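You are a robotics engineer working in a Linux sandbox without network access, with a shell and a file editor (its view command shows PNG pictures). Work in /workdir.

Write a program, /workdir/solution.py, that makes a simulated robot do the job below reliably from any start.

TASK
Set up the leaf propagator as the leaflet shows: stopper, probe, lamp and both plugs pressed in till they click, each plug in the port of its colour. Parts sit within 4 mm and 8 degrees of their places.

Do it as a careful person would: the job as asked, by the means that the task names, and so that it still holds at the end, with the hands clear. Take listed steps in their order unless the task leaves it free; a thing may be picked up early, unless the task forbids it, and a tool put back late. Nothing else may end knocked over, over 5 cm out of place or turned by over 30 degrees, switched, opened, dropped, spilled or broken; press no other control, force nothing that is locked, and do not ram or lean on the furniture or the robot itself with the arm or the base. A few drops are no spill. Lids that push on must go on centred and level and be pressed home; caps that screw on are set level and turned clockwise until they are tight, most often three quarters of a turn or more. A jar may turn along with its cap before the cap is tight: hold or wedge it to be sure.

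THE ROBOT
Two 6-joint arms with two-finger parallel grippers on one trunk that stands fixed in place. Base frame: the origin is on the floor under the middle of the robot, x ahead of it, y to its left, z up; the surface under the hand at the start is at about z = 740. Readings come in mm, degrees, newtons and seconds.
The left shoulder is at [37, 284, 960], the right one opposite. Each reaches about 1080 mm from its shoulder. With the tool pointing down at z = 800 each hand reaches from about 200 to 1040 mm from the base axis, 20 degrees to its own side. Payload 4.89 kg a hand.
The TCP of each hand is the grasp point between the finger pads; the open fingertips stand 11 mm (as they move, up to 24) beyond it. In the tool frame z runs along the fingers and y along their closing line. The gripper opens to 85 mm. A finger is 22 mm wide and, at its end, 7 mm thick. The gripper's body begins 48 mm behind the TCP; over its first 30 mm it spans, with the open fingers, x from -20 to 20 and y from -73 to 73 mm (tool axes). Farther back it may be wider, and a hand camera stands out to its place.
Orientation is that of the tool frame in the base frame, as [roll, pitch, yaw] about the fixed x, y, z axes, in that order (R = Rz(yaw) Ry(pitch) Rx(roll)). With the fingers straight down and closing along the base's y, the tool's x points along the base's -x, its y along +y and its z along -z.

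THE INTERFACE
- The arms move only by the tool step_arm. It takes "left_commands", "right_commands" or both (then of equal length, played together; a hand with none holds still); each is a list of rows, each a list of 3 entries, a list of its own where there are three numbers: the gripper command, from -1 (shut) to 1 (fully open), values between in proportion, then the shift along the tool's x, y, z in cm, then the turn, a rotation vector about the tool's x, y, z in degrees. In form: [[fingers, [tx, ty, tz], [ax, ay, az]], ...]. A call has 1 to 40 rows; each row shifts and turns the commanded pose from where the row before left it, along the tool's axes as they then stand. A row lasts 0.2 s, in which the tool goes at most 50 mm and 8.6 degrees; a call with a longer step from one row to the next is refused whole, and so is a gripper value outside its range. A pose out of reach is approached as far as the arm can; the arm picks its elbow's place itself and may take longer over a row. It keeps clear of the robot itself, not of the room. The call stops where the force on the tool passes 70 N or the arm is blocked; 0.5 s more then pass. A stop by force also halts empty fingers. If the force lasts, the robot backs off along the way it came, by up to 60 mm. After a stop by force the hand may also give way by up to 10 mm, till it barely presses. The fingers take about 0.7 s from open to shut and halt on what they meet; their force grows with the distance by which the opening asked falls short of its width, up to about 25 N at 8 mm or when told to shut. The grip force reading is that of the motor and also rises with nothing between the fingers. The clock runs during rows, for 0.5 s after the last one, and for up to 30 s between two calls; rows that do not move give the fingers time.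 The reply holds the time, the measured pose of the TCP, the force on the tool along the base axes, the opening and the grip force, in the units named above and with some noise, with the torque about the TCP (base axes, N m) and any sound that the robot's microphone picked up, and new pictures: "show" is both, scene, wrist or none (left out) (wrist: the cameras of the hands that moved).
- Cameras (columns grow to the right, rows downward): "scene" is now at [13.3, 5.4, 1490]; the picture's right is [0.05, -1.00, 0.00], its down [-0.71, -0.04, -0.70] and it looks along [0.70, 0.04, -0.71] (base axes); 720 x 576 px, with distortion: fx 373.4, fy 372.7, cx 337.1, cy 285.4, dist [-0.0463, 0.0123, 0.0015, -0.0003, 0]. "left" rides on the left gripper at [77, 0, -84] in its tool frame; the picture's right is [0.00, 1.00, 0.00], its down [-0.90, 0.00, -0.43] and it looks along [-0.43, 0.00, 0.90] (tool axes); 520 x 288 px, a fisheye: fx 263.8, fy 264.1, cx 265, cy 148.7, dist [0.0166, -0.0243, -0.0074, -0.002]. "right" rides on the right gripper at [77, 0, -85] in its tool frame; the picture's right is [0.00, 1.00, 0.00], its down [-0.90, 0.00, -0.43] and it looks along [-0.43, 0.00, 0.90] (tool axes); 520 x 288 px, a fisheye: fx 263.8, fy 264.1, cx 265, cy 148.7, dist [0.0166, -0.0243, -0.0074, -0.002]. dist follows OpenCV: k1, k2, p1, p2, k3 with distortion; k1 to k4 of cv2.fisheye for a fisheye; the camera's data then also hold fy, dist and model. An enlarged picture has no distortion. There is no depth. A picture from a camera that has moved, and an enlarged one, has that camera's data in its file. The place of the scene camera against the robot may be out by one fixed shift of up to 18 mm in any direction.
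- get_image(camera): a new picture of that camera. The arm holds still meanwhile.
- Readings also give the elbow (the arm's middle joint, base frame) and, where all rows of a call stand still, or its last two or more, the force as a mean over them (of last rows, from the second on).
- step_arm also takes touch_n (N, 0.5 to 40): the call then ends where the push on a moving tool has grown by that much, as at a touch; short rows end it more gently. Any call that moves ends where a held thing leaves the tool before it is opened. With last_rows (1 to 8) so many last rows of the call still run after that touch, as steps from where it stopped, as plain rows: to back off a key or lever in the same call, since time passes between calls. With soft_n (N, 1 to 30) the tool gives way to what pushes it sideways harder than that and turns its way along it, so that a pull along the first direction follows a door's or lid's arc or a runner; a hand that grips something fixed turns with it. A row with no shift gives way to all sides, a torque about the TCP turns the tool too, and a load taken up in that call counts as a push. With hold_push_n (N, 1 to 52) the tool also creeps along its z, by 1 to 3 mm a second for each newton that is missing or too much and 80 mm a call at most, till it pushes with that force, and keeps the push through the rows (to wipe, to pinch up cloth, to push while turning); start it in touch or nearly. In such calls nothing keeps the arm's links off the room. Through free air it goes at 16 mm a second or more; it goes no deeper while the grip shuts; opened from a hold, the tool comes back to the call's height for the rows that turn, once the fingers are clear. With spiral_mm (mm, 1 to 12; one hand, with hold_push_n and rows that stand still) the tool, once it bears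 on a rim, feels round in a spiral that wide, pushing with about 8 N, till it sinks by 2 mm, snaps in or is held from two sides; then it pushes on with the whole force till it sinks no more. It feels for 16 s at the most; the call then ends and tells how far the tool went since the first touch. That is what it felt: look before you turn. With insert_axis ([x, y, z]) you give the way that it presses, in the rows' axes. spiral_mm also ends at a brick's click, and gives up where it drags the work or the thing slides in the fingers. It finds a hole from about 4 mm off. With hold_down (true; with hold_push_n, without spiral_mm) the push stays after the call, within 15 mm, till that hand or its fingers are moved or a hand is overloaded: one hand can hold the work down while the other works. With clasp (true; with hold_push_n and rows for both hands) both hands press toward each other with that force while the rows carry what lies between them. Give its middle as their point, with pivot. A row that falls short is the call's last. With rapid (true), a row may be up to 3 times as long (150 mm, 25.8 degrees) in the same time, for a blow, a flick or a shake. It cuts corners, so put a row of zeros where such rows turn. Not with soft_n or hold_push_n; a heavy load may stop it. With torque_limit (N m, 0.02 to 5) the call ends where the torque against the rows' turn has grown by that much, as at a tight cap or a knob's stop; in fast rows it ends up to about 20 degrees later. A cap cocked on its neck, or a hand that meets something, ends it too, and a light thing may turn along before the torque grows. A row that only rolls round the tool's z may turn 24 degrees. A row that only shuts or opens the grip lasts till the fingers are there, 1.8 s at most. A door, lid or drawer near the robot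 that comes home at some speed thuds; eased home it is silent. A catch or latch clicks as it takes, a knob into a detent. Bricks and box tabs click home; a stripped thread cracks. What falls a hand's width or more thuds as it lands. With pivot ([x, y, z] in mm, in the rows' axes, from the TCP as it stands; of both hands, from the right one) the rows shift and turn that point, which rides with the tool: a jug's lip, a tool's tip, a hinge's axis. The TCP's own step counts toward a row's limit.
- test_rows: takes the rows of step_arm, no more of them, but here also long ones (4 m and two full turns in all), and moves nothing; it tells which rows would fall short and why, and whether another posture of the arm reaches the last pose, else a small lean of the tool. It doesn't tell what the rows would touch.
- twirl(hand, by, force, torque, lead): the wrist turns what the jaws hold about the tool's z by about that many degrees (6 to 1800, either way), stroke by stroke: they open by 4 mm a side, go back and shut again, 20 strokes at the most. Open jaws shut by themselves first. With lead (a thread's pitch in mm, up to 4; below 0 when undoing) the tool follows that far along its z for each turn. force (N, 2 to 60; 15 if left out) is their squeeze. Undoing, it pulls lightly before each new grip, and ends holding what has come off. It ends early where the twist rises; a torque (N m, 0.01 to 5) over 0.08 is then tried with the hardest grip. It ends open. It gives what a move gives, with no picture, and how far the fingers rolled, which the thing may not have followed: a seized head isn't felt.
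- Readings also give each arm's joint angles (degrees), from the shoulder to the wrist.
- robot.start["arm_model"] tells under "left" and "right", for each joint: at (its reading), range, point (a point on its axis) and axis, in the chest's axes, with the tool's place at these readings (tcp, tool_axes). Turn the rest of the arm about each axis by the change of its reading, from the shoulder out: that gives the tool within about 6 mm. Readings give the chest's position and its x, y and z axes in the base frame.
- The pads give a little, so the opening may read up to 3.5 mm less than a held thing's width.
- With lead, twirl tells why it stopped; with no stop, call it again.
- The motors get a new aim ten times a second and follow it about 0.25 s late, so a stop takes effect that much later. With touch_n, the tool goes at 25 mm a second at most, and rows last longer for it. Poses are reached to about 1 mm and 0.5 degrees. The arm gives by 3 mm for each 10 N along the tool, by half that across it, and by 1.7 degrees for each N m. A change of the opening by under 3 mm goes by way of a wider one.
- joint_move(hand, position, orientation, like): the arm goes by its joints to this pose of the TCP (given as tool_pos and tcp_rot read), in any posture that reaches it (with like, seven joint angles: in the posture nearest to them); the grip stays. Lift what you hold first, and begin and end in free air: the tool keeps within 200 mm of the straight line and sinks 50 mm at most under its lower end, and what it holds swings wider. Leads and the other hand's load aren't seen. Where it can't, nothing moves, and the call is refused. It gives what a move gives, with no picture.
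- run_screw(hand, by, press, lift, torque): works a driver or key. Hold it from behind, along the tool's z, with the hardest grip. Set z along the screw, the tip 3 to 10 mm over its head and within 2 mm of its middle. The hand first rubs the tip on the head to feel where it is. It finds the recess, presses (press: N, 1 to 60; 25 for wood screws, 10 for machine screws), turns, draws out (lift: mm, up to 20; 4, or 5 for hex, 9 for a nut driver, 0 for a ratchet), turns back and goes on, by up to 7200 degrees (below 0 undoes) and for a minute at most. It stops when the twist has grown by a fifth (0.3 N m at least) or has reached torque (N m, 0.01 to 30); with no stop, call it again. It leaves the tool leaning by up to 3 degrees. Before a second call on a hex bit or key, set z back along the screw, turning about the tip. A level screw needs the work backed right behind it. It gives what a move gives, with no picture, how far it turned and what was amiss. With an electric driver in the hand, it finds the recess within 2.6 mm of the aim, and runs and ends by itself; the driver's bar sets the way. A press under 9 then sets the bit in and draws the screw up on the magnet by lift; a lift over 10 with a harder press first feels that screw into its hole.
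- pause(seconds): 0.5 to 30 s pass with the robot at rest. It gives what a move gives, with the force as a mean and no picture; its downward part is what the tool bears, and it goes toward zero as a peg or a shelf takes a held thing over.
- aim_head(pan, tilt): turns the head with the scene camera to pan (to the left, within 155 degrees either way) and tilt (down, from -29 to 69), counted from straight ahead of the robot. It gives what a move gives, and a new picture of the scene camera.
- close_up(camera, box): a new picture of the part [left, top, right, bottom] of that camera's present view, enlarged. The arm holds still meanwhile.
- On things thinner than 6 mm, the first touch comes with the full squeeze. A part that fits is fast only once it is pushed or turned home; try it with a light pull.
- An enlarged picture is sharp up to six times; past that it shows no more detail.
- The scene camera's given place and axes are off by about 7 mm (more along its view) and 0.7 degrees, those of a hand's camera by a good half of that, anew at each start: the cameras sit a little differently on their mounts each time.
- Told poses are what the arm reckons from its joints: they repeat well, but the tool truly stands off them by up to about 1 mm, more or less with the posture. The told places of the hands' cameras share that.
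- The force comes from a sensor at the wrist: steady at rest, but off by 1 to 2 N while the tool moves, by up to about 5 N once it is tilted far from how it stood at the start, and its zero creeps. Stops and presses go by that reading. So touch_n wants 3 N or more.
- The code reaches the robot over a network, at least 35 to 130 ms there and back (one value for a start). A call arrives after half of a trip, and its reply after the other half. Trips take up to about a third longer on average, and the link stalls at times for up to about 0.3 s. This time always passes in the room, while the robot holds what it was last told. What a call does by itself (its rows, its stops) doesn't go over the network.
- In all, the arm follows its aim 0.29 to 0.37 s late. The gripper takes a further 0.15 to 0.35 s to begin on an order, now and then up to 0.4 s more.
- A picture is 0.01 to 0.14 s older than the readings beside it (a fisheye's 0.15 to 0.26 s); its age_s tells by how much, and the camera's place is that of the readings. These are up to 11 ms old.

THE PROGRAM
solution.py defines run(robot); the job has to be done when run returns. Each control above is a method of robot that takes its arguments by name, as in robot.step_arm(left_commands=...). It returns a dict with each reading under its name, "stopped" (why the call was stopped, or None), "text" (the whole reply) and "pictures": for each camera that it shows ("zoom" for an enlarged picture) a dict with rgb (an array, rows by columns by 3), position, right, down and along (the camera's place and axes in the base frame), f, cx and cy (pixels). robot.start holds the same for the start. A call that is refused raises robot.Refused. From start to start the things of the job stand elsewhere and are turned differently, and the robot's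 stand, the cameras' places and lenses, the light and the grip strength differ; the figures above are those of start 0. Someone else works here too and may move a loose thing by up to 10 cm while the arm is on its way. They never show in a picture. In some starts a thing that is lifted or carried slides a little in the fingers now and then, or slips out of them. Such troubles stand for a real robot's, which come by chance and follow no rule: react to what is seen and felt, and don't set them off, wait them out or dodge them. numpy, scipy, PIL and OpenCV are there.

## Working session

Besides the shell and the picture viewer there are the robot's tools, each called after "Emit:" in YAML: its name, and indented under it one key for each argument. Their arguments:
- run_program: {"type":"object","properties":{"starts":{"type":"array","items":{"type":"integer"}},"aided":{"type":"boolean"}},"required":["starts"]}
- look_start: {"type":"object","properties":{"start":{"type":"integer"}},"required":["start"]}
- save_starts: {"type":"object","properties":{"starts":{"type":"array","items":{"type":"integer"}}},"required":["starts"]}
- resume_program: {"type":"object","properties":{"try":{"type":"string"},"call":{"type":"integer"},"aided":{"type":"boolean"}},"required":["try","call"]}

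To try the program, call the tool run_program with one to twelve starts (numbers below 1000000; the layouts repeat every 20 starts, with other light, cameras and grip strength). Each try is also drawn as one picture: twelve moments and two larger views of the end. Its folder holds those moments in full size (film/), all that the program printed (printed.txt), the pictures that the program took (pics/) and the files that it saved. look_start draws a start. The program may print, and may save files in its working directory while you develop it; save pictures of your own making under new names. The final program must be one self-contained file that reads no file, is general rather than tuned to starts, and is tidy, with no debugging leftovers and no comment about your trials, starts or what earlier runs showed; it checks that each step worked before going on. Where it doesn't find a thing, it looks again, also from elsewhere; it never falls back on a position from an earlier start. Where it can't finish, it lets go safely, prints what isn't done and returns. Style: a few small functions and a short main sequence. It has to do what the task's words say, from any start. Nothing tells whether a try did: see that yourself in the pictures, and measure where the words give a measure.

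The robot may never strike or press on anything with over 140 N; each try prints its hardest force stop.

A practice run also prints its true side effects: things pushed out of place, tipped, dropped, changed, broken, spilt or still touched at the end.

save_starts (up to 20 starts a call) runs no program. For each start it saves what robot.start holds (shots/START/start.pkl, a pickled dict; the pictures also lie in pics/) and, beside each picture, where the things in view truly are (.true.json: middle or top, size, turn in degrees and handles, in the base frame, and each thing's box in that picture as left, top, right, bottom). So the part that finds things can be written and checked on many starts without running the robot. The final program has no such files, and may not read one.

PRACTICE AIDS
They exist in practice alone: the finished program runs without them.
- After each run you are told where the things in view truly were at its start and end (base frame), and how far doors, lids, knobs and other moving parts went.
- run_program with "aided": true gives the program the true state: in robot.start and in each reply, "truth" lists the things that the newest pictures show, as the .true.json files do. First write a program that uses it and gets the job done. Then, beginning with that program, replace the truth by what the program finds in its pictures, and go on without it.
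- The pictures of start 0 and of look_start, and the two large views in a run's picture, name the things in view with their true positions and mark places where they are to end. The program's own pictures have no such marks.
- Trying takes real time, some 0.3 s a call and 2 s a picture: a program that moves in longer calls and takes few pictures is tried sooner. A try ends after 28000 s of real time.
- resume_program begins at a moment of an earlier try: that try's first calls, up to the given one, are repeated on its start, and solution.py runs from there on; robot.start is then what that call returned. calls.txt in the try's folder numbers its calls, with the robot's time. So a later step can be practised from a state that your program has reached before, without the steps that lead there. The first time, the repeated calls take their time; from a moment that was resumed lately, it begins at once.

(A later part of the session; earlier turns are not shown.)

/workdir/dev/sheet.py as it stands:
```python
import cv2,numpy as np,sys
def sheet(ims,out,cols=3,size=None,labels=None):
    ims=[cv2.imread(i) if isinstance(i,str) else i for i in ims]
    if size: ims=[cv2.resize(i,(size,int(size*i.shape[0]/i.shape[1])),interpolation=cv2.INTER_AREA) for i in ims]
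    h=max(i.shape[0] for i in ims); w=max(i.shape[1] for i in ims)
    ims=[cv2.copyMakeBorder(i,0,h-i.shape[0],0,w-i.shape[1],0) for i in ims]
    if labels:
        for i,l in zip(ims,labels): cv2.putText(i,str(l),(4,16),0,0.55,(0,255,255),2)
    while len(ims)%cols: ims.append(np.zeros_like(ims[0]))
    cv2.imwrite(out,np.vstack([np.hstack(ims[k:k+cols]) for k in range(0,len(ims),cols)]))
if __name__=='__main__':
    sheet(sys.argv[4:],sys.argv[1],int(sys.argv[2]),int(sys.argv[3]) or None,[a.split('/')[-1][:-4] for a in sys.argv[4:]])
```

Emit:
run_program:
  starts: [0,1,2,3,4,5,6,7,8,9]
  aided: true

```text
start 0: the program crashed; ended at 5 s after 6 calls; force stops 0; side effects: none; picture: runs/006_start0/film.png
truly, at the start (base frame, mm): cell grid middle [982.0, 94.0, 750.0], turned 12.0 degrees; leaf cutting cell middle [612.0, 371.0, 765.0], turned 25.0 degrees; leaf cutting cell middle [573.0, 86.0, 765.0], turned 133.0 degrees; leaf cutting cell middle [936.0, 285.0, 765.0], turned 48.0 degrees; leaf cutting cell middle [528.0, 444.0, 765.0], turned 9.0 degrees; clear dome middle [799.0, 420.0, 780.0], turned -5.0 degrees; vent stopper middle [834.0, -408.0, 774.0], turned -67.0 degrees; blue probe middle [739.0, -461.0, 749.0], turned -19.0 degrees; grow lamp middle [677.0, -225.0, 835.0], turned -67.0 degrees; yellow plug middle [740.0, -274.0, 779.0], turned -67.0 degrees; blue plug middle [787.0, -385.0, 779.0], turned -67.0 degrees; lamp lead middle [647.0, -284.0, 755.0]; probe lead middle [667.0, -409.0, 765.0]; parts block middle [768.0, -309.0, 756.0], turned -67.0 degrees; propagator base middle [749.0, -15.0, 755.0], turned -90.0 degrees
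truly, at the end (base frame, mm): cell grid middle [982.0, 94.0, 750.0], turned 12.0 degrees; leaf cutting cell middle [612.0, 371.0, 765.0], turned 25.0 degrees; leaf cutting cell middle [573.0, 86.0, 765.0], turned 133.0 degrees; leaf cutting cell middle [936.0, 285.0, 765.0], turned 48.0 degrees; leaf cutting cell middle [528.0, 444.0, 765.0], turned 9.0 degrees; clear dome middle [799.0, 420.0, 780.0], turned -5.0 degrees; vent stopper middle [834.0, -408.0, 774.0], turned -67.0 degrees; blue probe middle [739.0, -461.0, 749.0], turned -19.0 degrees; grow lamp middle [677.0, -225.0, 835.0], turned -67.0 degrees; yellow plug middle [740.0, -274.0, 779.0], turned -67.0 degrees; blue plug middle [787.0, -385.0, 779.0], turned -67.0 degrees; probe lead middle [667.0, -409.0, 765.0]; lamp lead middle [647.0, -284.0, 755.0]
Traceback (most recent call last):
  File "solution.py", line 54, in run
    B=np.array([t for n in log if n!='start' for t in truth(log[n]['reply'],'propagator base')][0]['centre'])+[0,0,15]
               ~~~~~~~~~~~~~~~~~~~~~~~~~~~~~~~~~~~~~~~~~~~~~~~~~~~~~~~~~~~~~~~~~~~~~~~~~~~~~~~~^^^
IndexError: list index out of range

start 1: the program crashed; ended at 4 s after 6 calls; force stops 0; side effects: none; picture: runs/006_start1/film.png
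truly, at the start (base frame, mm): cell grid middle [862.0, 211.0, 750.0], turned -107.0 degrees; leaf cutting cell middle [607.0, 358.0, 765.0], turned 68.0 degrees; leaf cutting cell middle [737.0, 153.0, 765.0], turned 96.0 degrees; leaf cutting cell middle [590.0, 261.0, 765.0], turned 114.0 degrees; leaf cutting cell middle [374.0, 95.0, 765.0], turned 163.0 degrees; clear dome middle [820.0, 465.0, 780.0], turned -16.0 degrees; vent stopper middle [750.0, -475.0, 774.0], turned -76.0 degrees; blue probe middle [732.0, -554.0, 748.0], turned -102.0 degrees; grow lamp middle [623.0, -270.0, 835.0], turned -76.0 degrees; yellow plug middle [678.0, -328.0, 779.0], turned -76.0 degrees; blue plug middle [707.0, -445.0, 779.0], turned -76.0 degrees; lamp lead middle [584.0, -323.0, 755.0]; parts block middle [700.0, -366.0, 756.0], turned -76.0 degrees; propagator leaflet middle [899.0, -387.0, 873.0], turned -91.0 degrees; propagator base middle [649.0, -15.0, 755.0], turned -90.0 degrees; probe lead middle [632.0, -548.0, 758.0]
truly, at the end (base frame, mm): cell grid middle [862.0, 211.0, 750.0], turned -107.0 degrees; leaf cutting cell middle [607.0, 358.0, 765.0], turned 68.0 degrees; leaf cutting cell middle [737.0, 153.0, 765.0], turned 96.0 degrees; leaf cutting cell middle [590.0, 261.0, 765.0], turned 114.0 degrees; leaf cutting cell middle [374.0, 95.0, 765.0], turned 163.0 degrees; clear dome middle [820.0, 465.0, 780.0], turned -16.0 degrees; vent stopper middle [750.0, -475.0, 774.0], turned -76.0 degrees; blue probe middle [732.0, -554.0, 748.0], turned -102.0 degrees; grow lamp middle [623.0, -270.0, 835.0], turned -76.0 degrees; yellow plug middle [678.0, -328.0, 779.0], turned -76.0 degrees; blue plug middle [707.0, -445.0, 779.0], turned -76.0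 degrees; lamp lead middle [584.0, -323.0, 755.0]
Traceback (most recent call last):
  File "solution.py", line 54, in run
    B=np.array([t for n in log if n!='start' for t in truth(log[n]['reply'],'propagator base')][0]['centre'])+[0,0,15]
               ~~~~~~~~~~~~~~~~~~~~~~~~~~~~~~~~~~~~~~~~~~~~~~~~~~~~~~~~~~~~~~~~~~~~~~~~~~~~~~~~^^^
IndexError: list index out of range

start 2: the program crashed; ended at 4 s after 6 calls; force stops 0; side effects: none; picture: runs/006_start2/film.png
truly, at the start (base frame, mm): cell grid middle [826.0, 122.0, 750.0], turned 138.0 degrees; leaf cutting cell middle [354.0, 417.0, 765.0], turned 166.0 degrees; leaf cutting cell middle [564.0, 379.0, 765.0], turned 66.0 degrees; leaf cutting cell middle [408.0, 138.0, 765.0], turned 42.0 degrees; leaf cutting cell middle [339.0, 238.0, 765.0], turned -164.0 degrees; clear dome middle [802.0, 365.0, 780.0], turned 86.0 degrees; vent stopper middle [677.0, -442.0, 774.0], turned -87.0 degrees; blue probe middle [671.0, -108.0, 749.0], turned 74.0 degrees; grow lamp middle [591.0, -217.0, 835.0], turned -87.0 degrees; yellow plug middle [634.0, -284.0, 779.0], turned -87.0 degrees; blue plug middle [641.0, -404.0, 779.0], turned -87.0 degrees; probe lead middle [647.0, -269.0, 778.0]; lamp lead middle [543.0, -262.0, 755.0]; parts block middle [649.0, -326.0, 756.0], turned -87.0 degrees; propagator base middle [599.0, 35.0, 755.0], turned -90.0 degrees; propagator leaflet middle [853.0, -265.0, 873.0], turned -96.0 degrees
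truly, at the end (base frame, mm): cell grid middle [826.0, 122.0, 750.0], turned 138.0 degrees; leaf cutting cell middle [354.0, 417.0, 765.0], turned 166.0 degrees; leaf cutting cell middle [564.0, 379.0, 765.0], turned 66.0 degrees; leaf cutting cell middle [408.0, 138.0, 765.0], turned 42.0 degrees; leaf cutting cell middle [339.0, 238.0, 765.0], turned -164.0 degrees; clear dome middle [802.0, 365.0, 780.0], turned 86.0 degrees; vent stopper middle [677.0, -442.0, 774.0], turned -87.0 degrees; blue probe middle [671.0, -108.0, 749.0], turned 74.0 degrees; grow lamp middle [591.0, -217.0, 835.0], turned -87.0 degrees; yellow plug middle [634.0, -284.0, 779.0], turned -87.0 degrees; blue plug middle [641.0, -404.0, 779.0], turned -87.0 degrees; probe lead middle [647.0, -269.0, 778.0]; parts block middle [649.0, -326.0, 756.0], turned -87.0 degrees; lamp lead middle [543.0, -262.0, 755.0]
Traceback (most recent call last):
  File "solution.py", line 54, in run
    B=np.array([t for n in log if n!='start' for t in truth(log[n]['reply'],'propagator base')][0]['centre'])+[0,0,15]
               ~~~~~~~~~~~~~~~~~~~~~~~~~~~~~~~~~~~~~~~~~~~~~~~~~~~~~~~~~~~~~~~~~~~~~~~~~~~~~~~~^^^
IndexError: list index out of range

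start 3: the program crashed; ended at 4 s after 6 calls; force stops 0; side effects: none; picture: runs/006_start3/film.png
truly, at the start (base frame, mm): cell grid middle [866.0, -31.0, 750.0], turned 122.0 degrees; leaf cutting cell middle [614.0, 107.0, 765.0], turned 103.0 degrees; leaf cutting cell middle [734.0, 114.0, 765.0], turned 43.0 degrees; leaf cutting cell middle [768.0, 227.0, 765.0], turned 20.0 degrees; leaf cutting cell middle [902.0, 151.0, 765.0], turned -99.0 degrees; clear dome middle [420.0, 373.0, 780.0], turned -96.0 degrees; vent stopper middle [782.0, -490.0, 774.0], turned -90.0 degrees; blue probe middle [776.0, -121.0, 748.0], turned 7.0 degrees; grow lamp middle [709.0, -260.0, 835.0], turned -90.0 degrees; yellow plug middle [748.0, -330.0, 779.0], turned -90.0 degrees; blue plug middle [832.0, -122.0, 747.0], turned 8.0 degrees; lamp lead middle [658.0, -302.0, 755.0]; propagator base middle [649.0, -65.0, 755.0], turned -90.0 degrees; parts block middle [760.0, -372.0, 756.0], turned -90.0 degrees; probe lead middle [810.0, -220.0, 758.0]
truly, at the end (base frame, mm): cell grid middle [866.0, -31.0, 750.0], turned 122.0 degrees; leaf cutting cell middle [614.0, 107.0, 765.0], turned 103.0 degrees; leaf cutting cell middle [734.0, 114.0, 765.0], turned 43.0 degrees; leaf cutting cell middle [768.0, 227.0, 765.0], turned 20.0 degrees; leaf cutting cell middle [902.0, 151.0, 765.0], turned -99.0 degrees; clear dome middle [420.0, 373.0, 780.0], turned -96.0 degrees; vent stopper middle [782.0, -490.0, 774.0], turned -90.0 degrees; blue probe middle [776.0, -121.0, 748.0], turned 7.0 degrees; grow lamp middle [709.0, -260.0, 835.0], turned -90.0 degrees; yellow plug middle [748.0, -330.0, 779.0], turned -90.0 degrees; blue plug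 middle [832.0, -122.0, 747.0], turned 8.0 degrees; lamp lead middle [658.0, -302.0, 755.0]
Traceback (most recent call last):
  File "solution.py", line 54, in run
    B=np.array([t for n in log if n!='start' for t in truth(log[n]['reply'],'propagator base')][0]['centre'])+[0,0,15]
               ~~~~~~~~~~~~~~~~~~~~~~~~~~~~~~~~~~~~~~~~~~~~~~~~~~~~~~~~~~~~~~~~~~~~~~~~~~~~~~~~^^^
IndexError: list index out of range

start 4: the program crashed; ended at 4 s after 6 calls; force stops 0; side effects: none; picture: runs/006_start4/film.png
truly, at the start (base frame, mm): cell grid middle [848.0, 66.0, 750.0], turned -11.0 degrees; leaf cutting cell middle [525.0, 441.0, 765.0], turned 96.0 degrees; leaf cutting cell middle [431.0, 262.0, 765.0], turned 5.0 degrees; leaf cutting cell middle [663.0, 300.0, 765.0], turned 105.0 degrees; leaf cutting cell middle [861.0, 266.0, 765.0], turned -90.0 degrees; clear dome middle [680.0, 443.0, 780.0], turned -93.0 degrees; vent stopper middle [741.0, -361.0, 774.0], turned -86.0 degrees; blue probe middle [556.0, -115.0, 748.0], turned -137.0 degrees; grow lamp middle [651.0, -138.0, 835.0], turned -86.0 degrees; yellow plug middle [695.0, -204.0, 779.0], turned -86.0 degrees; blue plug middle [704.0, -324.0, 779.0], turned -86.0 degrees; probe lead middle [564.0, -265.0, 749.0]; parts block middle [710.0, -246.0, 756.0], turned -86.0 degrees; lamp lead middle [603.0, -184.0, 755.0]; propagator leaflet middle [881.0, -323.0, 873.0], turned -89.0 degrees; propagator base middle [598.0, 35.0, 755.0], turned -90.0 degrees
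truly, at the end (base frame, mm): cell grid middle [848.0, 66.0, 750.0], turned -11.0 degrees; leaf cutting cell middle [525.0, 441.0, 765.0], turned 96.0 degrees; leaf cutting cell middle [431.0, 262.0, 765.0], turned 5.0 degrees; leaf cutting cell middle [663.0, 300.0, 765.0], turned 105.0 degrees; leaf cutting cell middle [861.0, 266.0, 765.0], turned -90.0 degrees; clear dome middle [680.0, 443.0, 780.0], turned -93.0 degrees; vent stopper middle [741.0, -361.0, 774.0], turned -86.0 degrees; blue probe middle [556.0, -115.0, 748.0], turned -137.0 degrees; grow lamp middle [651.0, -138.0, 835.0], turned -86.0 degrees; yellow plug middle [695.0, -204.0, 779.0], turned -86.0 degrees; blue plug middle [704.0, -324.0, 779.0], turned -86.0 degrees; probe lead middle [564.0, -265.0, 749.0]
Traceback (most recent call last):
  File "solution.py", line 54, in run
    B=np.array([t for n in log if n!='start' for t in truth(log[n]['reply'],'propagator base')][0]['centre'])+[0,0,15]
               ~~~~~~~~~~~~~~~~~~~~~~~~~~~~~~~~~~~~~~~~~~~~~~~~~~~~~~~~~~~~~~~~~~~~~~~~~~~~~~~~^^^
IndexError: list index out of range

start 5: the program crashed; ended at 4 s after 6 calls; force stops 0; side effects: none; picture: runs/006_start5/film.png
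truly, at the start (base frame, mm): cell grid middle [862.0, 73.0, 750.0], turned -32.0 degrees; leaf cutting cell middle [594.0, 407.0, 765.0], turned -5.0 degrees; leaf cutting cell middle [486.0, 468.0, 765.0], turned 125.0 degrees; leaf cutting cell middle [477.0, 233.0, 765.0], turned 112.0 degrees; leaf cutting cell middle [699.0, 161.0, 765.0], turned 132.0 degrees; clear dome middle [898.0, 342.0, 780.0], turned 48.0 degrees; vent stopper middle [725.0, -473.0, 774.0], turned -104.0 degrees; blue probe middle [840.0, -79.0, 749.0], turned -133.0 degrees; grow lamp middle [711.0, -232.0, 835.0], turned -104.0 degrees; yellow plug middle [732.0, -310.0, 779.0], turned -104.0 degrees; blue plug middle [702.0, -426.0, 779.0], turned -104.0 degrees; lamp lead middle [651.0, -261.0, 755.0]; parts block middle [733.0, -354.0, 756.0], turned -104.0 degrees; probe lead middle [725.0, -247.0, 749.0]; propagator leaflet middle [918.0, -355.0, 873.0], turned -90.0 degrees; propagator base middle [649.0, -15.0, 755.0], turned -90.0 degrees
truly, at the end (base frame, mm): cell grid middle [862.0, 73.0, 750.0], turned -32.0 degrees; leaf cutting cell middle [594.0, 407.0, 765.0], turned -5.0 degrees; leaf cutting cell middle [486.0, 468.0, 765.0], turned 125.0 degrees; leaf cutting cell middle [477.0, 233.0, 765.0], turned 112.0 degrees; leaf cutting cell middle [699.0, 161.0, 765.0], turned 132.0 degrees; clear dome middle [898.0, 342.0, 780.0], turned 48.0 degrees; vent stopper middle [725.0, -473.0, 774.0], turned -104.0 degrees; blue probe middle [840.0, -79.0, 749.0], turned -133.0 degrees; grow lamp middle [711.0, -232.0, 835.0], turned -104.0 degrees; yellow plug middle [732.0, -310.0, 779.0], turned -104.0 degrees; blue plug middle [702.0, -426.0, 779.0], turned -104.0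 degrees; lamp lead middle [651.0, -261.0, 755.0]
Traceback (most recent call last):
  File "solution.py", line 54, in run
    B=np.array([t for n in log if n!='start' for t in truth(log[n]['reply'],'propagator base')][0]['centre'])+[0,0,15]
               ~~~~~~~~~~~~~~~~~~~~~~~~~~~~~~~~~~~~~~~~~~~~~~~~~~~~~~~~~~~~~~~~~~~~~~~~~~~~~~~~^^^
IndexError: list index out of range

start 6: the program crashed; ended at 5 s after 6 calls; force stops 0; side effects: none; picture: runs/006_start6/film.png
truly, at the start (base frame, mm): cell grid middle [768.0, 194.0, 750.0], turned 65.0 degrees; leaf cutting cell middle [546.0, 374.0, 765.0], turned 30.0 degrees; leaf cutting cell middle [484.0, 249.0, 765.0], turned 3.0 degrees; leaf cutting cell middle [476.0, 161.0, 765.0], turned 114.0 degrees; leaf cutting cell middle [579.0, 132.0, 765.0], turned 90.0 degrees; clear dome middle [693.0, 381.0, 780.0], turned 178.0 degrees; vent stopper middle [771.0, -487.0, 774.0], turned -86.0 degrees; blue probe middle [789.0, -539.0, 748.0], turned 129.0 degrees; grow lamp middle [680.0, -263.0, 835.0], turned -86.0 degrees; yellow plug middle [724.0, -330.0, 779.0], turned -86.0 degrees; blue plug middle [734.0, -449.0, 779.0], turned -86.0 degrees; lamp lead middle [633.0, -309.0, 755.0]; parts block middle [740.0, -371.0, 756.0], turned -86.0 degrees; propagator leaflet middle [912.0, -410.0, 873.0], turned -86.0 degrees; probe lead middle [710.0, -508.0, 758.0]; propagator base middle [649.0, -65.0, 755.0], turned -90.0 degrees
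truly, at the end (base frame, mm): cell grid middle [768.0, 194.0, 750.0], turned 65.0 degrees; leaf cutting cell middle [546.0, 374.0, 765.0], turned 30.0 degrees; leaf cutting cell middle [484.0, 249.0, 765.0], turned 3.0 degrees; leaf cutting cell middle [476.0, 161.0, 765.0], turned 114.0 degrees; leaf cutting cell middle [579.0, 132.0, 765.0], turned 90.0 degrees; clear dome middle [693.0, 381.0, 780.0], turned 178.0 degrees; vent stopper middle [771.0, -487.0, 774.0], turned -86.0 degrees; blue probe middle [789.0, -539.0, 748.0], turned 129.0 degrees; grow lamp middle [680.0, -263.0, 835.0], turned -86.0 degrees; yellow plug middle [724.0, -330.0, 779.0], turned -86.0 degrees; blue plug middle [734.0, -449.0, 779.0], turned -86.0 degrees; lamp lead middle [633.0, -309.0, 755.0]
Traceback (most recent call last):
  File "solution.py", line 54, in run
    B=np.array([t for n in log if n!='start' for t in truth(log[n]['reply'],'propagator base')][0]['centre'])+[0,0,15]
               ~~~~~~~~~~~~~~~~~~~~~~~~~~~~~~~~~~~~~~~~~~~~~~~~~~~~~~~~~~~~~~~~~~~~~~~~~~~~~~~~^^^
IndexError: list index out of range

start 7: the program crashed; ended at 5 s after 6 calls; force stops 0; side effects: none; picture: runs/006_start7/film.png
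truly, at the start (base frame, mm): cell grid middle [845.0, 237.0, 750.0], turned 110.0 degrees; leaf cutting cell middle [546.0, 544.0, 765.0], turned 69.0 degrees; leaf cutting cell middle [435.0, 344.0, 765.0], turned -106.0 degrees; leaf cutting cell middle [423.0, 97.0, 765.0], turned -16.0 degrees; leaf cutting cell middle [596.0, 230.0, 765.0], turned -25.0 degrees; clear dome middle [801.0, 469.0, 780.0], turned 23.0 degrees; vent stopper middle [714.0, -405.0, 774.0], turned -93.0 degrees; blue probe middle [780.0, -27.0, 748.0], turned -157.0 degrees; grow lamp middle [655.0, -171.0, 835.0], turned -93.0 degrees; yellow plug middle [690.0, -243.0, 779.0], turned -93.0 degrees; blue plug middle [683.0, -363.0, 779.0], turned -93.0 degrees; lamp lead middle [602.0, -210.0, 755.0]; probe lead middle [669.0, -189.0, 755.0]; parts block middle [700.0, -286.0, 756.0], turned -93.0 degrees; propagator base middle [599.0, 35.0, 755.0], turned -90.0 degrees; propagator leaflet middle [879.0, -326.0, 873.0], turned -89.0 degrees
truly, at the end (base frame, mm): cell grid middle [845.0, 237.0, 750.0], turned 110.0 degrees; leaf cutting cell middle [546.0, 544.0, 765.0], turned 69.0 degrees; leaf cutting cell middle [435.0, 344.0, 765.0], turned -106.0 degrees; leaf cutting cell middle [423.0, 97.0, 765.0], turned -16.0 degrees; leaf cutting cell middle [596.0, 230.0, 765.0], turned -25.0 degrees; clear dome middle [801.0, 469.0, 780.0], turned 23.0 degrees; vent stopper middle [714.0, -405.0, 774.0], turned -93.0 degrees; blue probe middle [780.0, -27.0, 748.0], turned -157.0 degrees; grow lamp middle [655.0, -171.0, 835.0], turned -93.0 degrees; yellow plug middle [690.0, -243.0, 779.0], turned -93.0 degrees; blue plug middle [683.0, -363.0, 779.0], turned -93.0 degrees
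Traceback (most recent call last):
  File "solution.py", line 54, in run
    B=np.array([t for n in log if n!='start' for t in truth(log[n]['reply'],'propagator base')][0]['centre'])+[0,0,15]
               ~~~~~~~~~~~~~~~~~~~~~~~~~~~~~~~~~~~~~~~~~~~~~~~~~~~~~~~~~~~~~~~~~~~~~~~~~~~~~~~~^^^
IndexError: list index out of range

start 8: the program crashed; ended at 5 s after 6 calls; force stops 0; side effects: none; picture: runs/006_start8/film.png
truly, at the start (base frame, mm): cell grid middle [862.0, 72.0, 750.0], turned 110.0 degrees; leaf cutting cell middle [467.0, 338.0, 765.0], turned 25.0 degrees; leaf cutting cell middle [520.0, 113.0, 765.0], turned 78.0 degrees; leaf cutting cell middle [491.0, 199.0, 765.0], turned 116.0 degrees; leaf cutting cell middle [745.0, 141.0, 765.0], turned -104.0 degrees; clear dome middle [735.0, 338.0, 780.0], turned 0.0 degrees; vent stopper middle [755.0, -524.0, 774.0], turned -82.0 degrees; blue probe middle [654.0, -267.0, 748.0], turned 132.0 degrees; grow lamp middle [652.0, -306.0, 835.0], turned -82.0 degrees; yellow plug middle [700.0, -370.0, 779.0], turned -82.0 degrees; blue plug middle [716.0, -489.0, 779.0], turned -82.0 degrees; probe lead middle [602.0, -375.0, 755.0]; lamp lead middle [607.0, -355.0, 755.0]; propagator base middle [649.0, -65.0, 755.0], turned -90.0 degrees; parts block middle [717.0, -411.0, 756.0], turned -82.0 degrees
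truly, at the end (base frame, mm): cell grid middle [862.0, 72.0, 750.0], turned 110.0 degrees; leaf cutting cell middle [467.0, 338.0, 765.0], turned 25.0 degrees; leaf cutting cell middle [520.0, 113.0, 765.0], turned 78.0 degrees; leaf cutting cell middle [491.0, 199.0, 765.0], turned 116.0 degrees; leaf cutting cell middle [745.0, 141.0, 765.0], turned -104.0 degrees; clear dome middle [735.0, 338.0, 780.0], turned 0.0 degrees; vent stopper middle [755.0, -524.0, 774.0], turned -82.0 degrees; blue probe middle [654.0, -267.0, 748.0], turned 132.0 degrees; grow lamp middle [652.0, -306.0, 835.0], turned -82.0 degrees; yellow plug middle [700.0, -370.0, 779.0], turned -82.0 degrees; blue plug middle [716.0, -489.0, 779.0], turned -82.0 degrees; lamp lead middle [607.0, -355.0, 755.0]; probe lead middle [602.0, -375.0, 755.0]
Traceback (most recent call last):
  File "solution.py", line 54, in run
    B=np.array([t for n in log if n!='start' for t in truth(log[n]['reply'],'propagator base')][0]['centre'])+[0,0,15]
               ~~~~~~~~~~~~~~~~~~~~~~~~~~~~~~~~~~~~~~~~~~~~~~~~~~~~~~~~~~~~~~~~~~~~~~~~~~~~~~~~^^^
IndexError: list index out of range

start 9: the program crashed; ended at 4 s after 6 calls; force stops 0; side effects: none; picture: runs/006_start9/film.png
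truly, at the start (base frame, mm): cell grid middle [824.0, 103.0, 750.0], turned 97.0 degrees; leaf cutting cell middle [472.0, 356.0, 765.0], turned -20.0 degrees; leaf cutting cell middle [626.0, 484.0, 765.0], turned -79.0 degrees; leaf cutting cell middle [642.0, 242.0, 765.0], turned -93.0 degrees; leaf cutting cell middle [682.0, 352.0, 765.0], turned 165.0 degrees; clear dome middle [864.0, 333.0, 780.0], turned 58.0 degrees; vent stopper middle [689.0, -415.0, 774.0], turned -92.0 degrees; blue probe middle [504.0, -128.0, 749.0], turned -57.0 degrees; grow lamp middle [625.0, -183.0, 835.0], turned -92.0 degrees; yellow plug middle [662.0, -254.0, 779.0], turned -92.0 degrees; blue plug middle [657.0, -374.0, 779.0], turned -92.0 degrees; parts block middle [672.0, -297.0, 756.0], turned -92.0 degrees; propagator leaflet middle [902.0, -378.0, 873.0], turned -94.0 degrees; probe lead middle [557.0, -298.0, 749.0]; lamp lead middle [573.0, -223.0, 755.0]; propagator base middle [649.0, -15.0, 755.0], turned -90.0 degrees
truly, at the end (base frame, mm): cell grid middle [824.0, 103.0, 750.0], turned 97.0 degrees; leaf cutting cell middle [472.0, 356.0, 765.0], turned -20.0 degrees; leaf cutting cell middle [626.0, 484.0, 765.0], turned -79.0 degrees; leaf cutting cell middle [642.0, 242.0, 765.0], turned -93.0 degrees; leaf cutting cell middle [682.0, 352.0, 765.0], turned 165.0 degrees; clear dome middle [864.0, 333.0, 780.0], turned 58.0 degrees; vent stopper middle [689.0, -415.0, 774.0], turned -92.0 degrees; blue probe middle [504.0, -128.0, 749.0], turned -57.0 degrees; grow lamp middle [625.0, -183.0, 835.0], turned -92.0 degrees; yellow plug middle [662.0, -254.0, 779.0], turned -92.0 degrees; blue plug middle [657.0, -374.0, 779.0], turned -92.0 degrees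; probe lead middle [557.0, -298.0, 749.0]; parts block middle [672.0, -297.0, 756.0], turned -92.0 degrees; lamp lead middle [573.0, -223.0, 755.0]
Traceback (most recent call last):
  File "solution.py", line 54, in run
    B=np.array([t for n in log if n!='start' for t in truth(log[n]['reply'],'propagator base')][0]['centre'])+[0,0,15]
               ~~~~~~~~~~~~~~~~~~~~~~~~~~~~~~~~~~~~~~~~~~~~~~~~~~~~~~~~~~~~~~~~~~~~~~~~~~~~~~~~^^^
IndexError: list index out of range
```

```bash
cd /workdir; ls runs/006_start0/pics; cat > dev/pics.py <<'E'
import json,glob,cv2,numpy as np
def load(path):
    d=json.load(open(path[:-4]+'.json')); d={k:(np.array(v) if isinstance(v,list) else v) for k,v in d.items()}
    d['rgb']=cv2.imread(path)[:,:,::-1].copy(); return d
def truth(s):
    seen={}
    for c in ['scene','left','right']:
        for t in json.load(open(f'/workdir/shots/{s%20}/pics/000_{c}.true.json'))['things']: seen[(t['name'],tuple(t['centre']))]=t
    out={}
    for (n,c),t in seen.items(): out.setdefault(n,[]).append(t)
    return out
def plan(z,h,x0,x1,y0,y1,mm=1.):
    X,Y=np.meshgrid(np.arange(x1,x0,-mm),np.arange(y1,y0,-mm),indexing='ij')
    q=np.stack([X,Y,X*0+h],-1)-z['position']; d=q@z['along']; a,b=q@z['right']/d,q@z['down']/d
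    if z.get('model')=='radial':
        r=a*a+b*b; k=1+z['dist'][0]*r+z['dist'][1]*r*r; a,b=a*k,b*k
    return cv2.remap(z['rgb'],(a*z['f']+z['cx']).astype('f4'),(b*z['f']+z['cy']).astype('f4'),cv2.INTER_LINEAR)
E
cd dev; python3 - <<'E'
from pics import *
from sheet import sheet
ims=[]
for s in range(10):
    f=sorted(glob.glob(f'../runs/006_start{s}/pics/*zoom.png'))
    ims.append(load(f[2])['rgb'][:,:,::-1].copy())
print(ims[0].shape, load(f[2])['f'])
z=load(sorted(glob.glob(f'../runs/006_start1/pics/*scene.png'))[-1])
im=z['rgb'][:,:,::-1].copy()
for y in range(-600,-1001,-100):
  for x in range(200,1400,50):
    for h,c in((0,(0,0,255)),(740,(255,0,0))):
        q=np.array([x,y,h])-z['position']; a,b=q@z['right']/(q@z['along']),q@z['down']/(q@z['along']); r=a*a+b*b;k=1-.0463*r+.0123*r*r
        cv2.circle(im,(int(a*k*z['f']+z['cx']),int(b*k*z['f']+z['cy'])),1,c,-1)
ims.append(im); ims.append(load(sorted(glob.glob(f'../runs/006_start0/pics/*scene.png'))[-1])['rgb'][:,:,::-1].copy())
sheet(ims,'/tmp/a.png',3,560,list(range(12)))
E
```

```text
000_left.json
000_left.png
000_right.json
000_right.png
000_scene.json
000_scene.png
003_scene.json
003_scene.png
004_zoom.json
004_zoom.png
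005_zoom.json
005_zoom.png
006_zoom.json
006_zoom.png
(579, 720, 3) 1031.8
```

View /tmp/a.png

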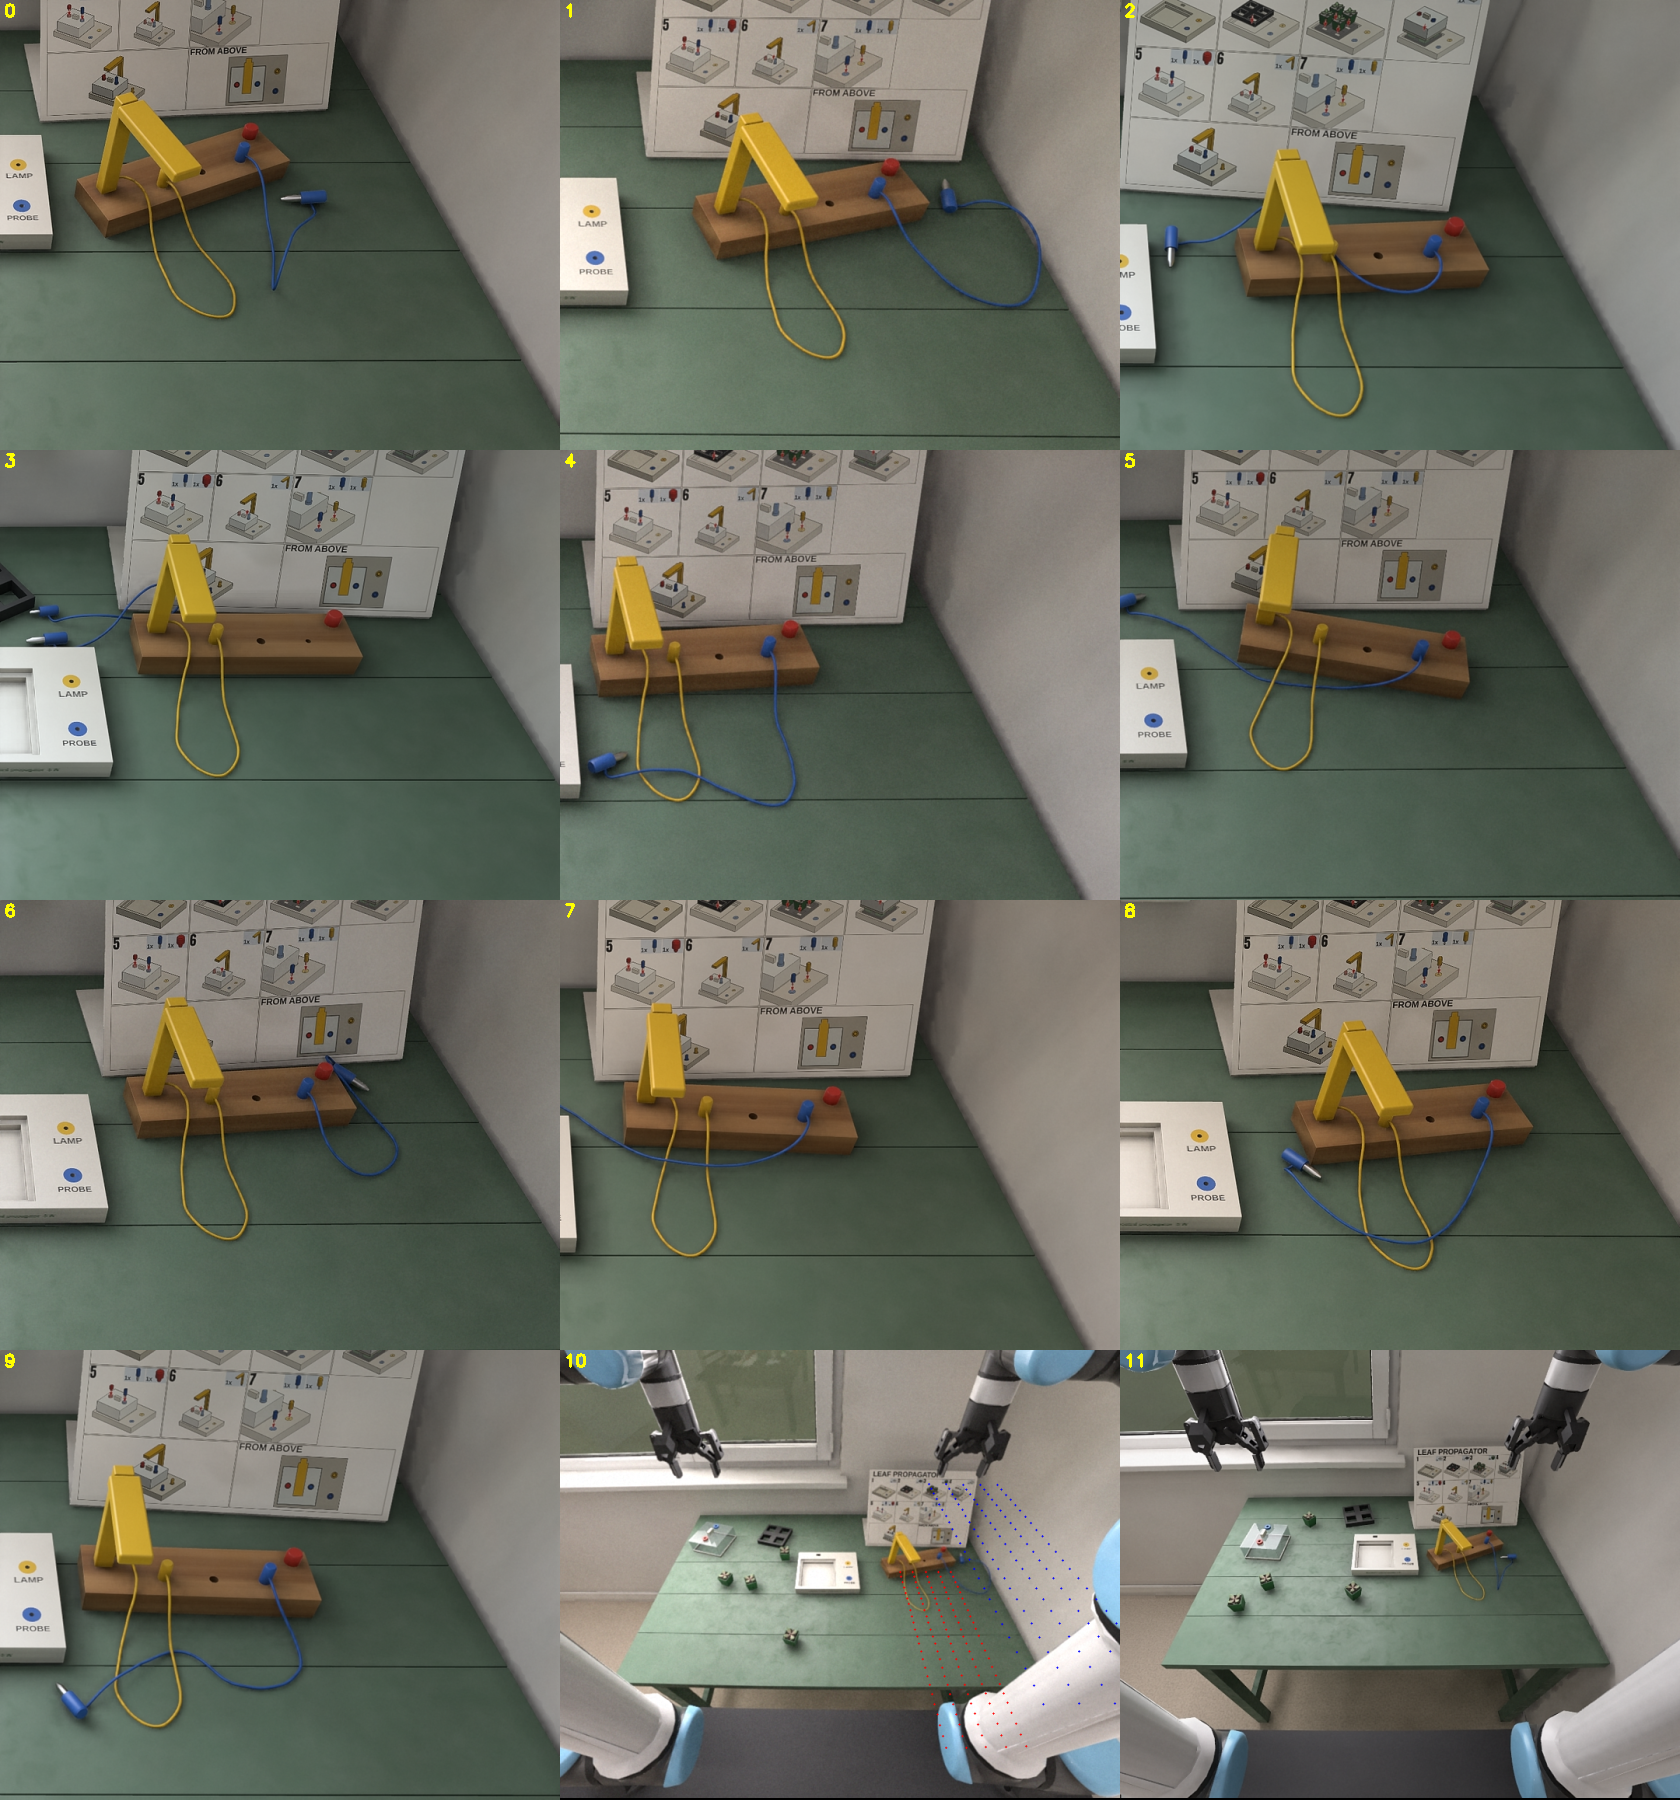

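```bash
cd /workdir/dev; python3 - <<'E'
from pics import *
np.set_printoptions(precision=1,suppress=True,linewidth=200)
def back(z,uv,h):
    a=np.array([[uv]],float)
    K=np.array([[z['f'],0,z['cx']],[0,z.get('fy',z['f']),z['cy']],[0,0,1]])
    n=cv2.undistortPoints(a,K,z['dist'] if z.get('model')=='radial' else None)[0,0]
    r=z['right']*n[0]+z['down']*n[1]+z['along']; return z['position']+r*(h-z['position'][2])/r[2]
z=load('../shots/0/pics/000_scene.png')
for n,uv,h in [('tbl NR',(652,438),740),('tbl NL',(68,413),740),('tbl FL',(187,206),740),('floor',(533,517),0),('floor',(541,527),0),('skirt',(541,512),60)]: print(n,back(z,uv,h))
cv2.imwrite('/tmp/c.png',cv2.resize(z['rgb'][400:560,480:700,::-1],None,fx=3,fy=3,interpolation=cv2.INTER_CUBIC))
for s in range(10):
    z=load(sorted(glob.glob(f'../runs/006_start{s}/pics/*zoom.png'))[2])
    p=plan(z,740,500,650,-750,-400).astype(float); g=np.log((p[...,1]+5)/np.sqrt((p[...,0]+5)*(p[...,2]+5))).mean(0)
    t=truth(s); print(s,'edge',-400-np.argmin(np.diff(cv2.blur(g[None],(5,1))[0])),'base',t['propagator base'][0]['centre'])
z=load('../runs/003_start8/pics/001_zoom.png')
print('leaflet',back(z,(33,541),740),back(z,(641,506),740))
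for uv in [(36,64),(695,36)]: print(back(z,uv,1005))
print(back(z,(0,372),745),back(z,(0,440),745))
z=load(sorted(glob.glob(f'../runs/006_start1/pics/*zoom.png'))[2]); k=720/560
pts=[(881,192,784),(895,220,772),(915,250,758),(945,283,748),(975,301,743),(1005,305,742),(1030,290,742),(1040,255,746),(1030,220,755),(1005,203,760),(975,205,756),(957,206,748)]
P=np.array([back(z,((u-560)*k,v*k),h) for u,v,h in pts]); print(np.linalg.norm(np.diff(P,axis=0),axis=1).sum())
z=load('../runs/003_start8/pics/006_zoom.png')
pts=[(500,208,784),(520,240,778),(512,310,762),(480,390,750),(450,450,746),(400,488,745),(340,498,745),(255,480,745),(190,447,743),(130,400,742),(80,348,742),(92,337,748)]
P=np.array([back(z,(u,v),h) for u,v,h in pts]); print(np.linalg.norm(np.diff(P,axis=0),axis=1).sum())
pts=[(188,205,784),(225,218,780),(241,260,770),(238,370,748),(255,480,742),(300,532,742),(355,555,742),(393,535,742),(397,485,742),(370,440,743),(335,365,750),(318,270,775),(300,237,784)]
P=np.array([back(z,(u,v),h) for u,v,h in pts]); print(np.linalg.norm(np.diff(P,axis=0),axis=1).sum())
E
```

```text
tbl NR [ 348.9 -626.2  740. ]
tbl NL [338.3 602.5 740. ]
tbl FL [1131.6  611.3  740. ]
floor [ 374.  -668.3    0. ]
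floor [ 343.8 -687.2    0. ]
skirt [ 375.9 -673.4   60. ]
0 edge -627 base [749.0, -15.0, 755.0]
1 edge -644 base [649.0, -15.0, 755.0]
2 edge -602 base [599.0, 35.0, 755.0]
3 edge -684 base [649.0, -65.0, 755.0]
4 edge -573 base [598.0, 35.0, 755.0]
5 edge -636 base [649.0, -15.0, 755.0]
6 edge -672 base [649.0, -65.0, 755.0]
7 edge -578 base [599.0, 35.0, 755.0]
8 edge -689 base [649.0, -65.0, 755.0]
9 edge -638 base [649.0, -15.0, 755.0]
leaflet [ 797.9 -213.7  740. ] [ 815.1 -632.6  740. ]
[ 933.6 -203.9 1005. ]
[ 951.6 -614.7 1005. ]
[ 974.1 -215.4  745. ] [ 896.7 -204.7  745. ]
451.07885155864966
403.9198618185022
448.3897101472076
```

View /tmp/c.png

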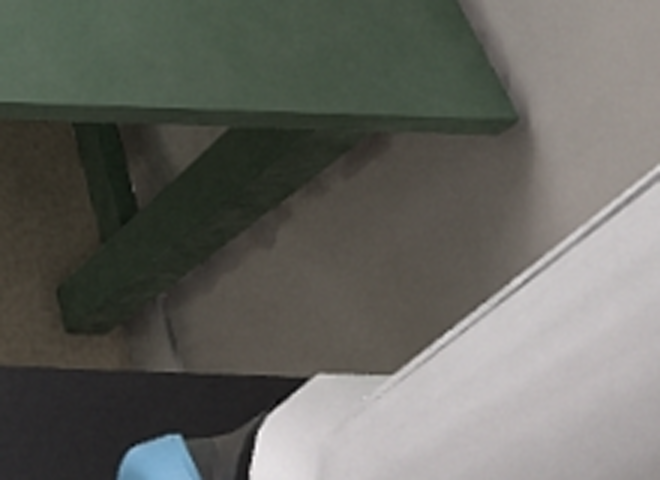

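```bash
cd /workdir/dev
cat > a_geom.py <<'E'
"""Sets up the leaf propagator: grid, cells, dome, stopper, probe, lamp and plugs, in the leaflet's order.

Lengths are in mm and angles in degrees. A pose is a 4 x 4 matrix in the robot's base frame.
"""
from dataclasses import dataclass, field
from functools import cached_property
from itertools import product

import cv2
import numpy as np
from scipy.ndimage import gaussian_filter1d
from scipy.optimize import least_squares
from scipy.spatial.transform import Rotation

TABLE = 740.0
UP = np.array([0.0, 0.0, 1.0])
DOWN = np.diag([-1.0, 1.0, -1.0, 1.0])


class Trouble(Exception):
    """A step did not go as it should."""


# ---------------------------------------------------------------- geometry

def pose(position, rotation=np.eye(3)):
    result = np.eye(4)
    result[:3, :3], result[:3, 3] = rotation, position
    return result


def shift(x=0.0, y=0.0, z=0.0):
    return pose([x, y, z])


def turn(axis, angle):
    return pose(0, Rotation.from_euler(axis, angle, degrees=True).as_matrix())


def nudge(six):
    """The pose made of a shift and a rotation vector."""
    return pose(six[:3], cv2.Rodrigues(np.radians(six[3:]))[0])


def inv(T):
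    return np.linalg.inv(T)


def apply(T, points):
    return np.asarray(points, float) @ T[:3, :3].T + T[:3, 3]


def unit(v):
    return v / (np.linalg.norm(v, axis=-1, keepdims=True) + 1e-12)


def gap(A, B):
    return np.linalg.norm(A[:3, 3] - B[:3, 3])


def angle(a, b):
    return np.degrees(np.arccos(np.clip(unit(a) @ unit(b), -1, 1)))


def heading(v):
    return np.degrees(np.arctan2(v[1], v[0]))


def rect(w, h, z, x=0.0, y=0.0):
    return np.array([[x + a * w / 2, y + b * h / 2, z] for a, b in product((-1, 1), repeat=2)])


def disc(diameter, z, x=0.0, y=0.0):
    a = np.linspace(0, 2 * np.pi, 48, endpoint=False)
    return np.c_[x + diameter / 2 * np.cos(a), y + diameter / 2 * np.sin(a), np.full(48, z)]


def solid(*faces):
    return np.vstack(faces)


def box(xs, ys, zs):
    """A box as the pose of its middle and its half sizes."""
    low, high = np.sort([xs, ys, zs]).T
    return pose((low + high) / 2), (high - low) / 2


def placed(T, boxes):
    return [(T @ middle, half) for middle, half in boxes]


def distance(points, boxes):
    """How far each point is from the nearest box; below zero inside one."""
    nearest = np.full(len(points), np.inf)
    for middle, half in boxes:
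        out = np.abs((points - middle[:3, 3]) @ middle[:3, :3]) - half
        nearest = np.minimum(nearest, np.linalg.norm(np.maximum(out, 0), axis=1) + np.minimum(out.max(1), 0))
    return nearest


def hidden(eye, points, boxes):
    """Which points a box hides from the eye."""
    result = np.zeros(len(points), bool)
    for middle, half in boxes:
        start, ends = apply(inv(middle), eye), apply(inv(middle), points)
        cuts = (np.array([[-half], [half]]) - start) / (ends - start + 1e-9)
        enter, leave = cuts.min(0).max(1), cuts.max(0).min(1)
        result |= (enter < leave) & (enter < 1) & (leave > 0)
    return result


E
python3 - <<'E'
from pics import *
np.set_printoptions(precision=2,suppress=True,linewidth=200)
def feats(rgb):
    r,g,b=np.log(cv2.GaussianBlur(rgb.astype('f4'),(0,0),0.8)+10).transpose(2,0,1)
    green=g-(r+b)/2; t=green>np.percentile(green,75)
    return r-b,green,(r+g+b)/3,t
for s in range(10):
    f=sorted(glob.glob(f'../runs/006_start{s}/pics/*zoom.png')); T=truth(s)
    out=''
    for k,items in((0,[('cell grid',10)]),(1,[('propagator base',0)]),(2,[('parts block',16),('grow lamp',80),('vent stopper',8),('blue plug',13)])):
        z=load(f[k]); w,g,l,t=feats(z['rgb']); ref=np.array([np.median(a[t]) for a in (w,g,l)])
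        if k==0: out+=f' f{z["f"]:.0f} table{ref}'
        for n,dz in items:
            q=np.array(T[n][0]['centre'])+[0,0,dz]-z['position']; u=int(q@z['right']/(q@z['along'])*z['f']+z['cx']);v=int(q@z['down']/(q@z['along'])*z['f']+z['cy'])
            if not(15<u<700 and 15<v<560): continue
            a=np.stack([w,g,l],-1)[v-14:v+15,u-14:u+15].reshape(-1,3)-ref
            key={'cell grid':a[:,1],'vent stopper':a[:,1],'blue plug':a[:,0],'grow lamp':-a[:,0]}.get(n)
            x=np.median(a,0) if key is None else np.median(a[np.argsort(key)[:60]],0)
            out+=f' {n.split()[1]}{x}'
    print(s,out)
E
```

```text
0  f862 table[-0.01  0.12  4.87] grid[ 0.03 -0.14 -0.58] base[ 0.06 -0.14  0.85] block[1.3  0.28 0.21] lamp[1.37 0.32 0.35] stopper[ 1.23 -0.62 -0.41] plug[-0.98 -0.18 -0.19]
1  f862 table[0.01 0.12 5.07] grid[ 0.03 -0.14 -0.28] base[-0.   -0.13  0.92] block[ 0.67 -0.09  0.02] lamp[1.42 0.34 0.29] stopper[ 1.21 -0.6  -0.45] plug[-0.98 -0.18 -0.22]
2  f863 table[-0.09  0.13  4.97] grid[ 0.04 -0.14 -0.5 ] base[ 0.04 -0.14  0.92] block[ 0.66 -0.13  0.03] lamp[ 1.64  0.44 -0.2 ] stopper[ 1.19 -0.56 -0.3 ] plug[-0.35 -0.24 -0.04]
3  f862 table[-0.08  0.13  4.99] base[ 0.06 -0.15  0.94] block[ 0.65 -0.12 -0.  ] lamp[1.36 0.31 0.32] stopper[ 1.21 -0.61 -0.32] plug[-0.83 -0.19  0.12]
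4  f862 table[-0.04  0.12  4.93] grid[ 0.04 -0.15 -0.74] base[ 0.05 -0.14  0.94] block[ 0.64 -0.12  0.06] lamp[1.28 0.27 0.37] stopper[ 1.21 -0.61 -0.31] plug[-1.01 -0.18 -0.22]
5  f862 table[-0.05  0.12  5.  ] grid[ 0.04 -0.13 -0.6 ] base[ 0.05 -0.14  0.92] block[ 0.66 -0.12 -0.08] lamp[1.36 0.31 0.28] stopper[ 1.2  -0.61 -0.27] plug[-0.99 -0.18 -0.32]
6  f862 table[-0.03  0.12  4.89] grid[ 0.02 -0.14 -0.13] base[ 0.06 -0.14  0.87] block[ 0.66 -0.13 -0.  ] lamp[1.39 0.32 0.31] stopper[ 1.2  -0.62 -0.25] plug[-1.01 -0.18 -0.18]
7  f862 table[0.02 0.12 4.88] grid[ 0.03 -0.14 -0.45] base[ 0.05 -0.14  0.92] block[ 0.65 -0.12  0.01] lamp[1.32 0.29 0.33] stopper[ 1.18 -0.62 -0.17] plug[-1.01 -0.18 -0.18]
8  f861 table[0.02 0.11 4.99] grid[ 0.04 -0.13 -0.59] base[ 0.05 -0.14  0.92] block[1.39 0.33 0.31] lamp[1.42 0.35 0.31] stopper[ 0.88 -0.46 -0.14] plug[ 0.   -0.   -0.27]
9  f862 table[-0.06  0.12  5.06] grid[ 0.03 -0.14 -0.43] base[ 0.05 -0.14  0.95] block[ 0.65 -0.12  0.11] lamp[1.28 0.28 0.43] stopper[ 1.21 -0.61 -0.31] plug[-1.02 -0.17 -0.17]
```

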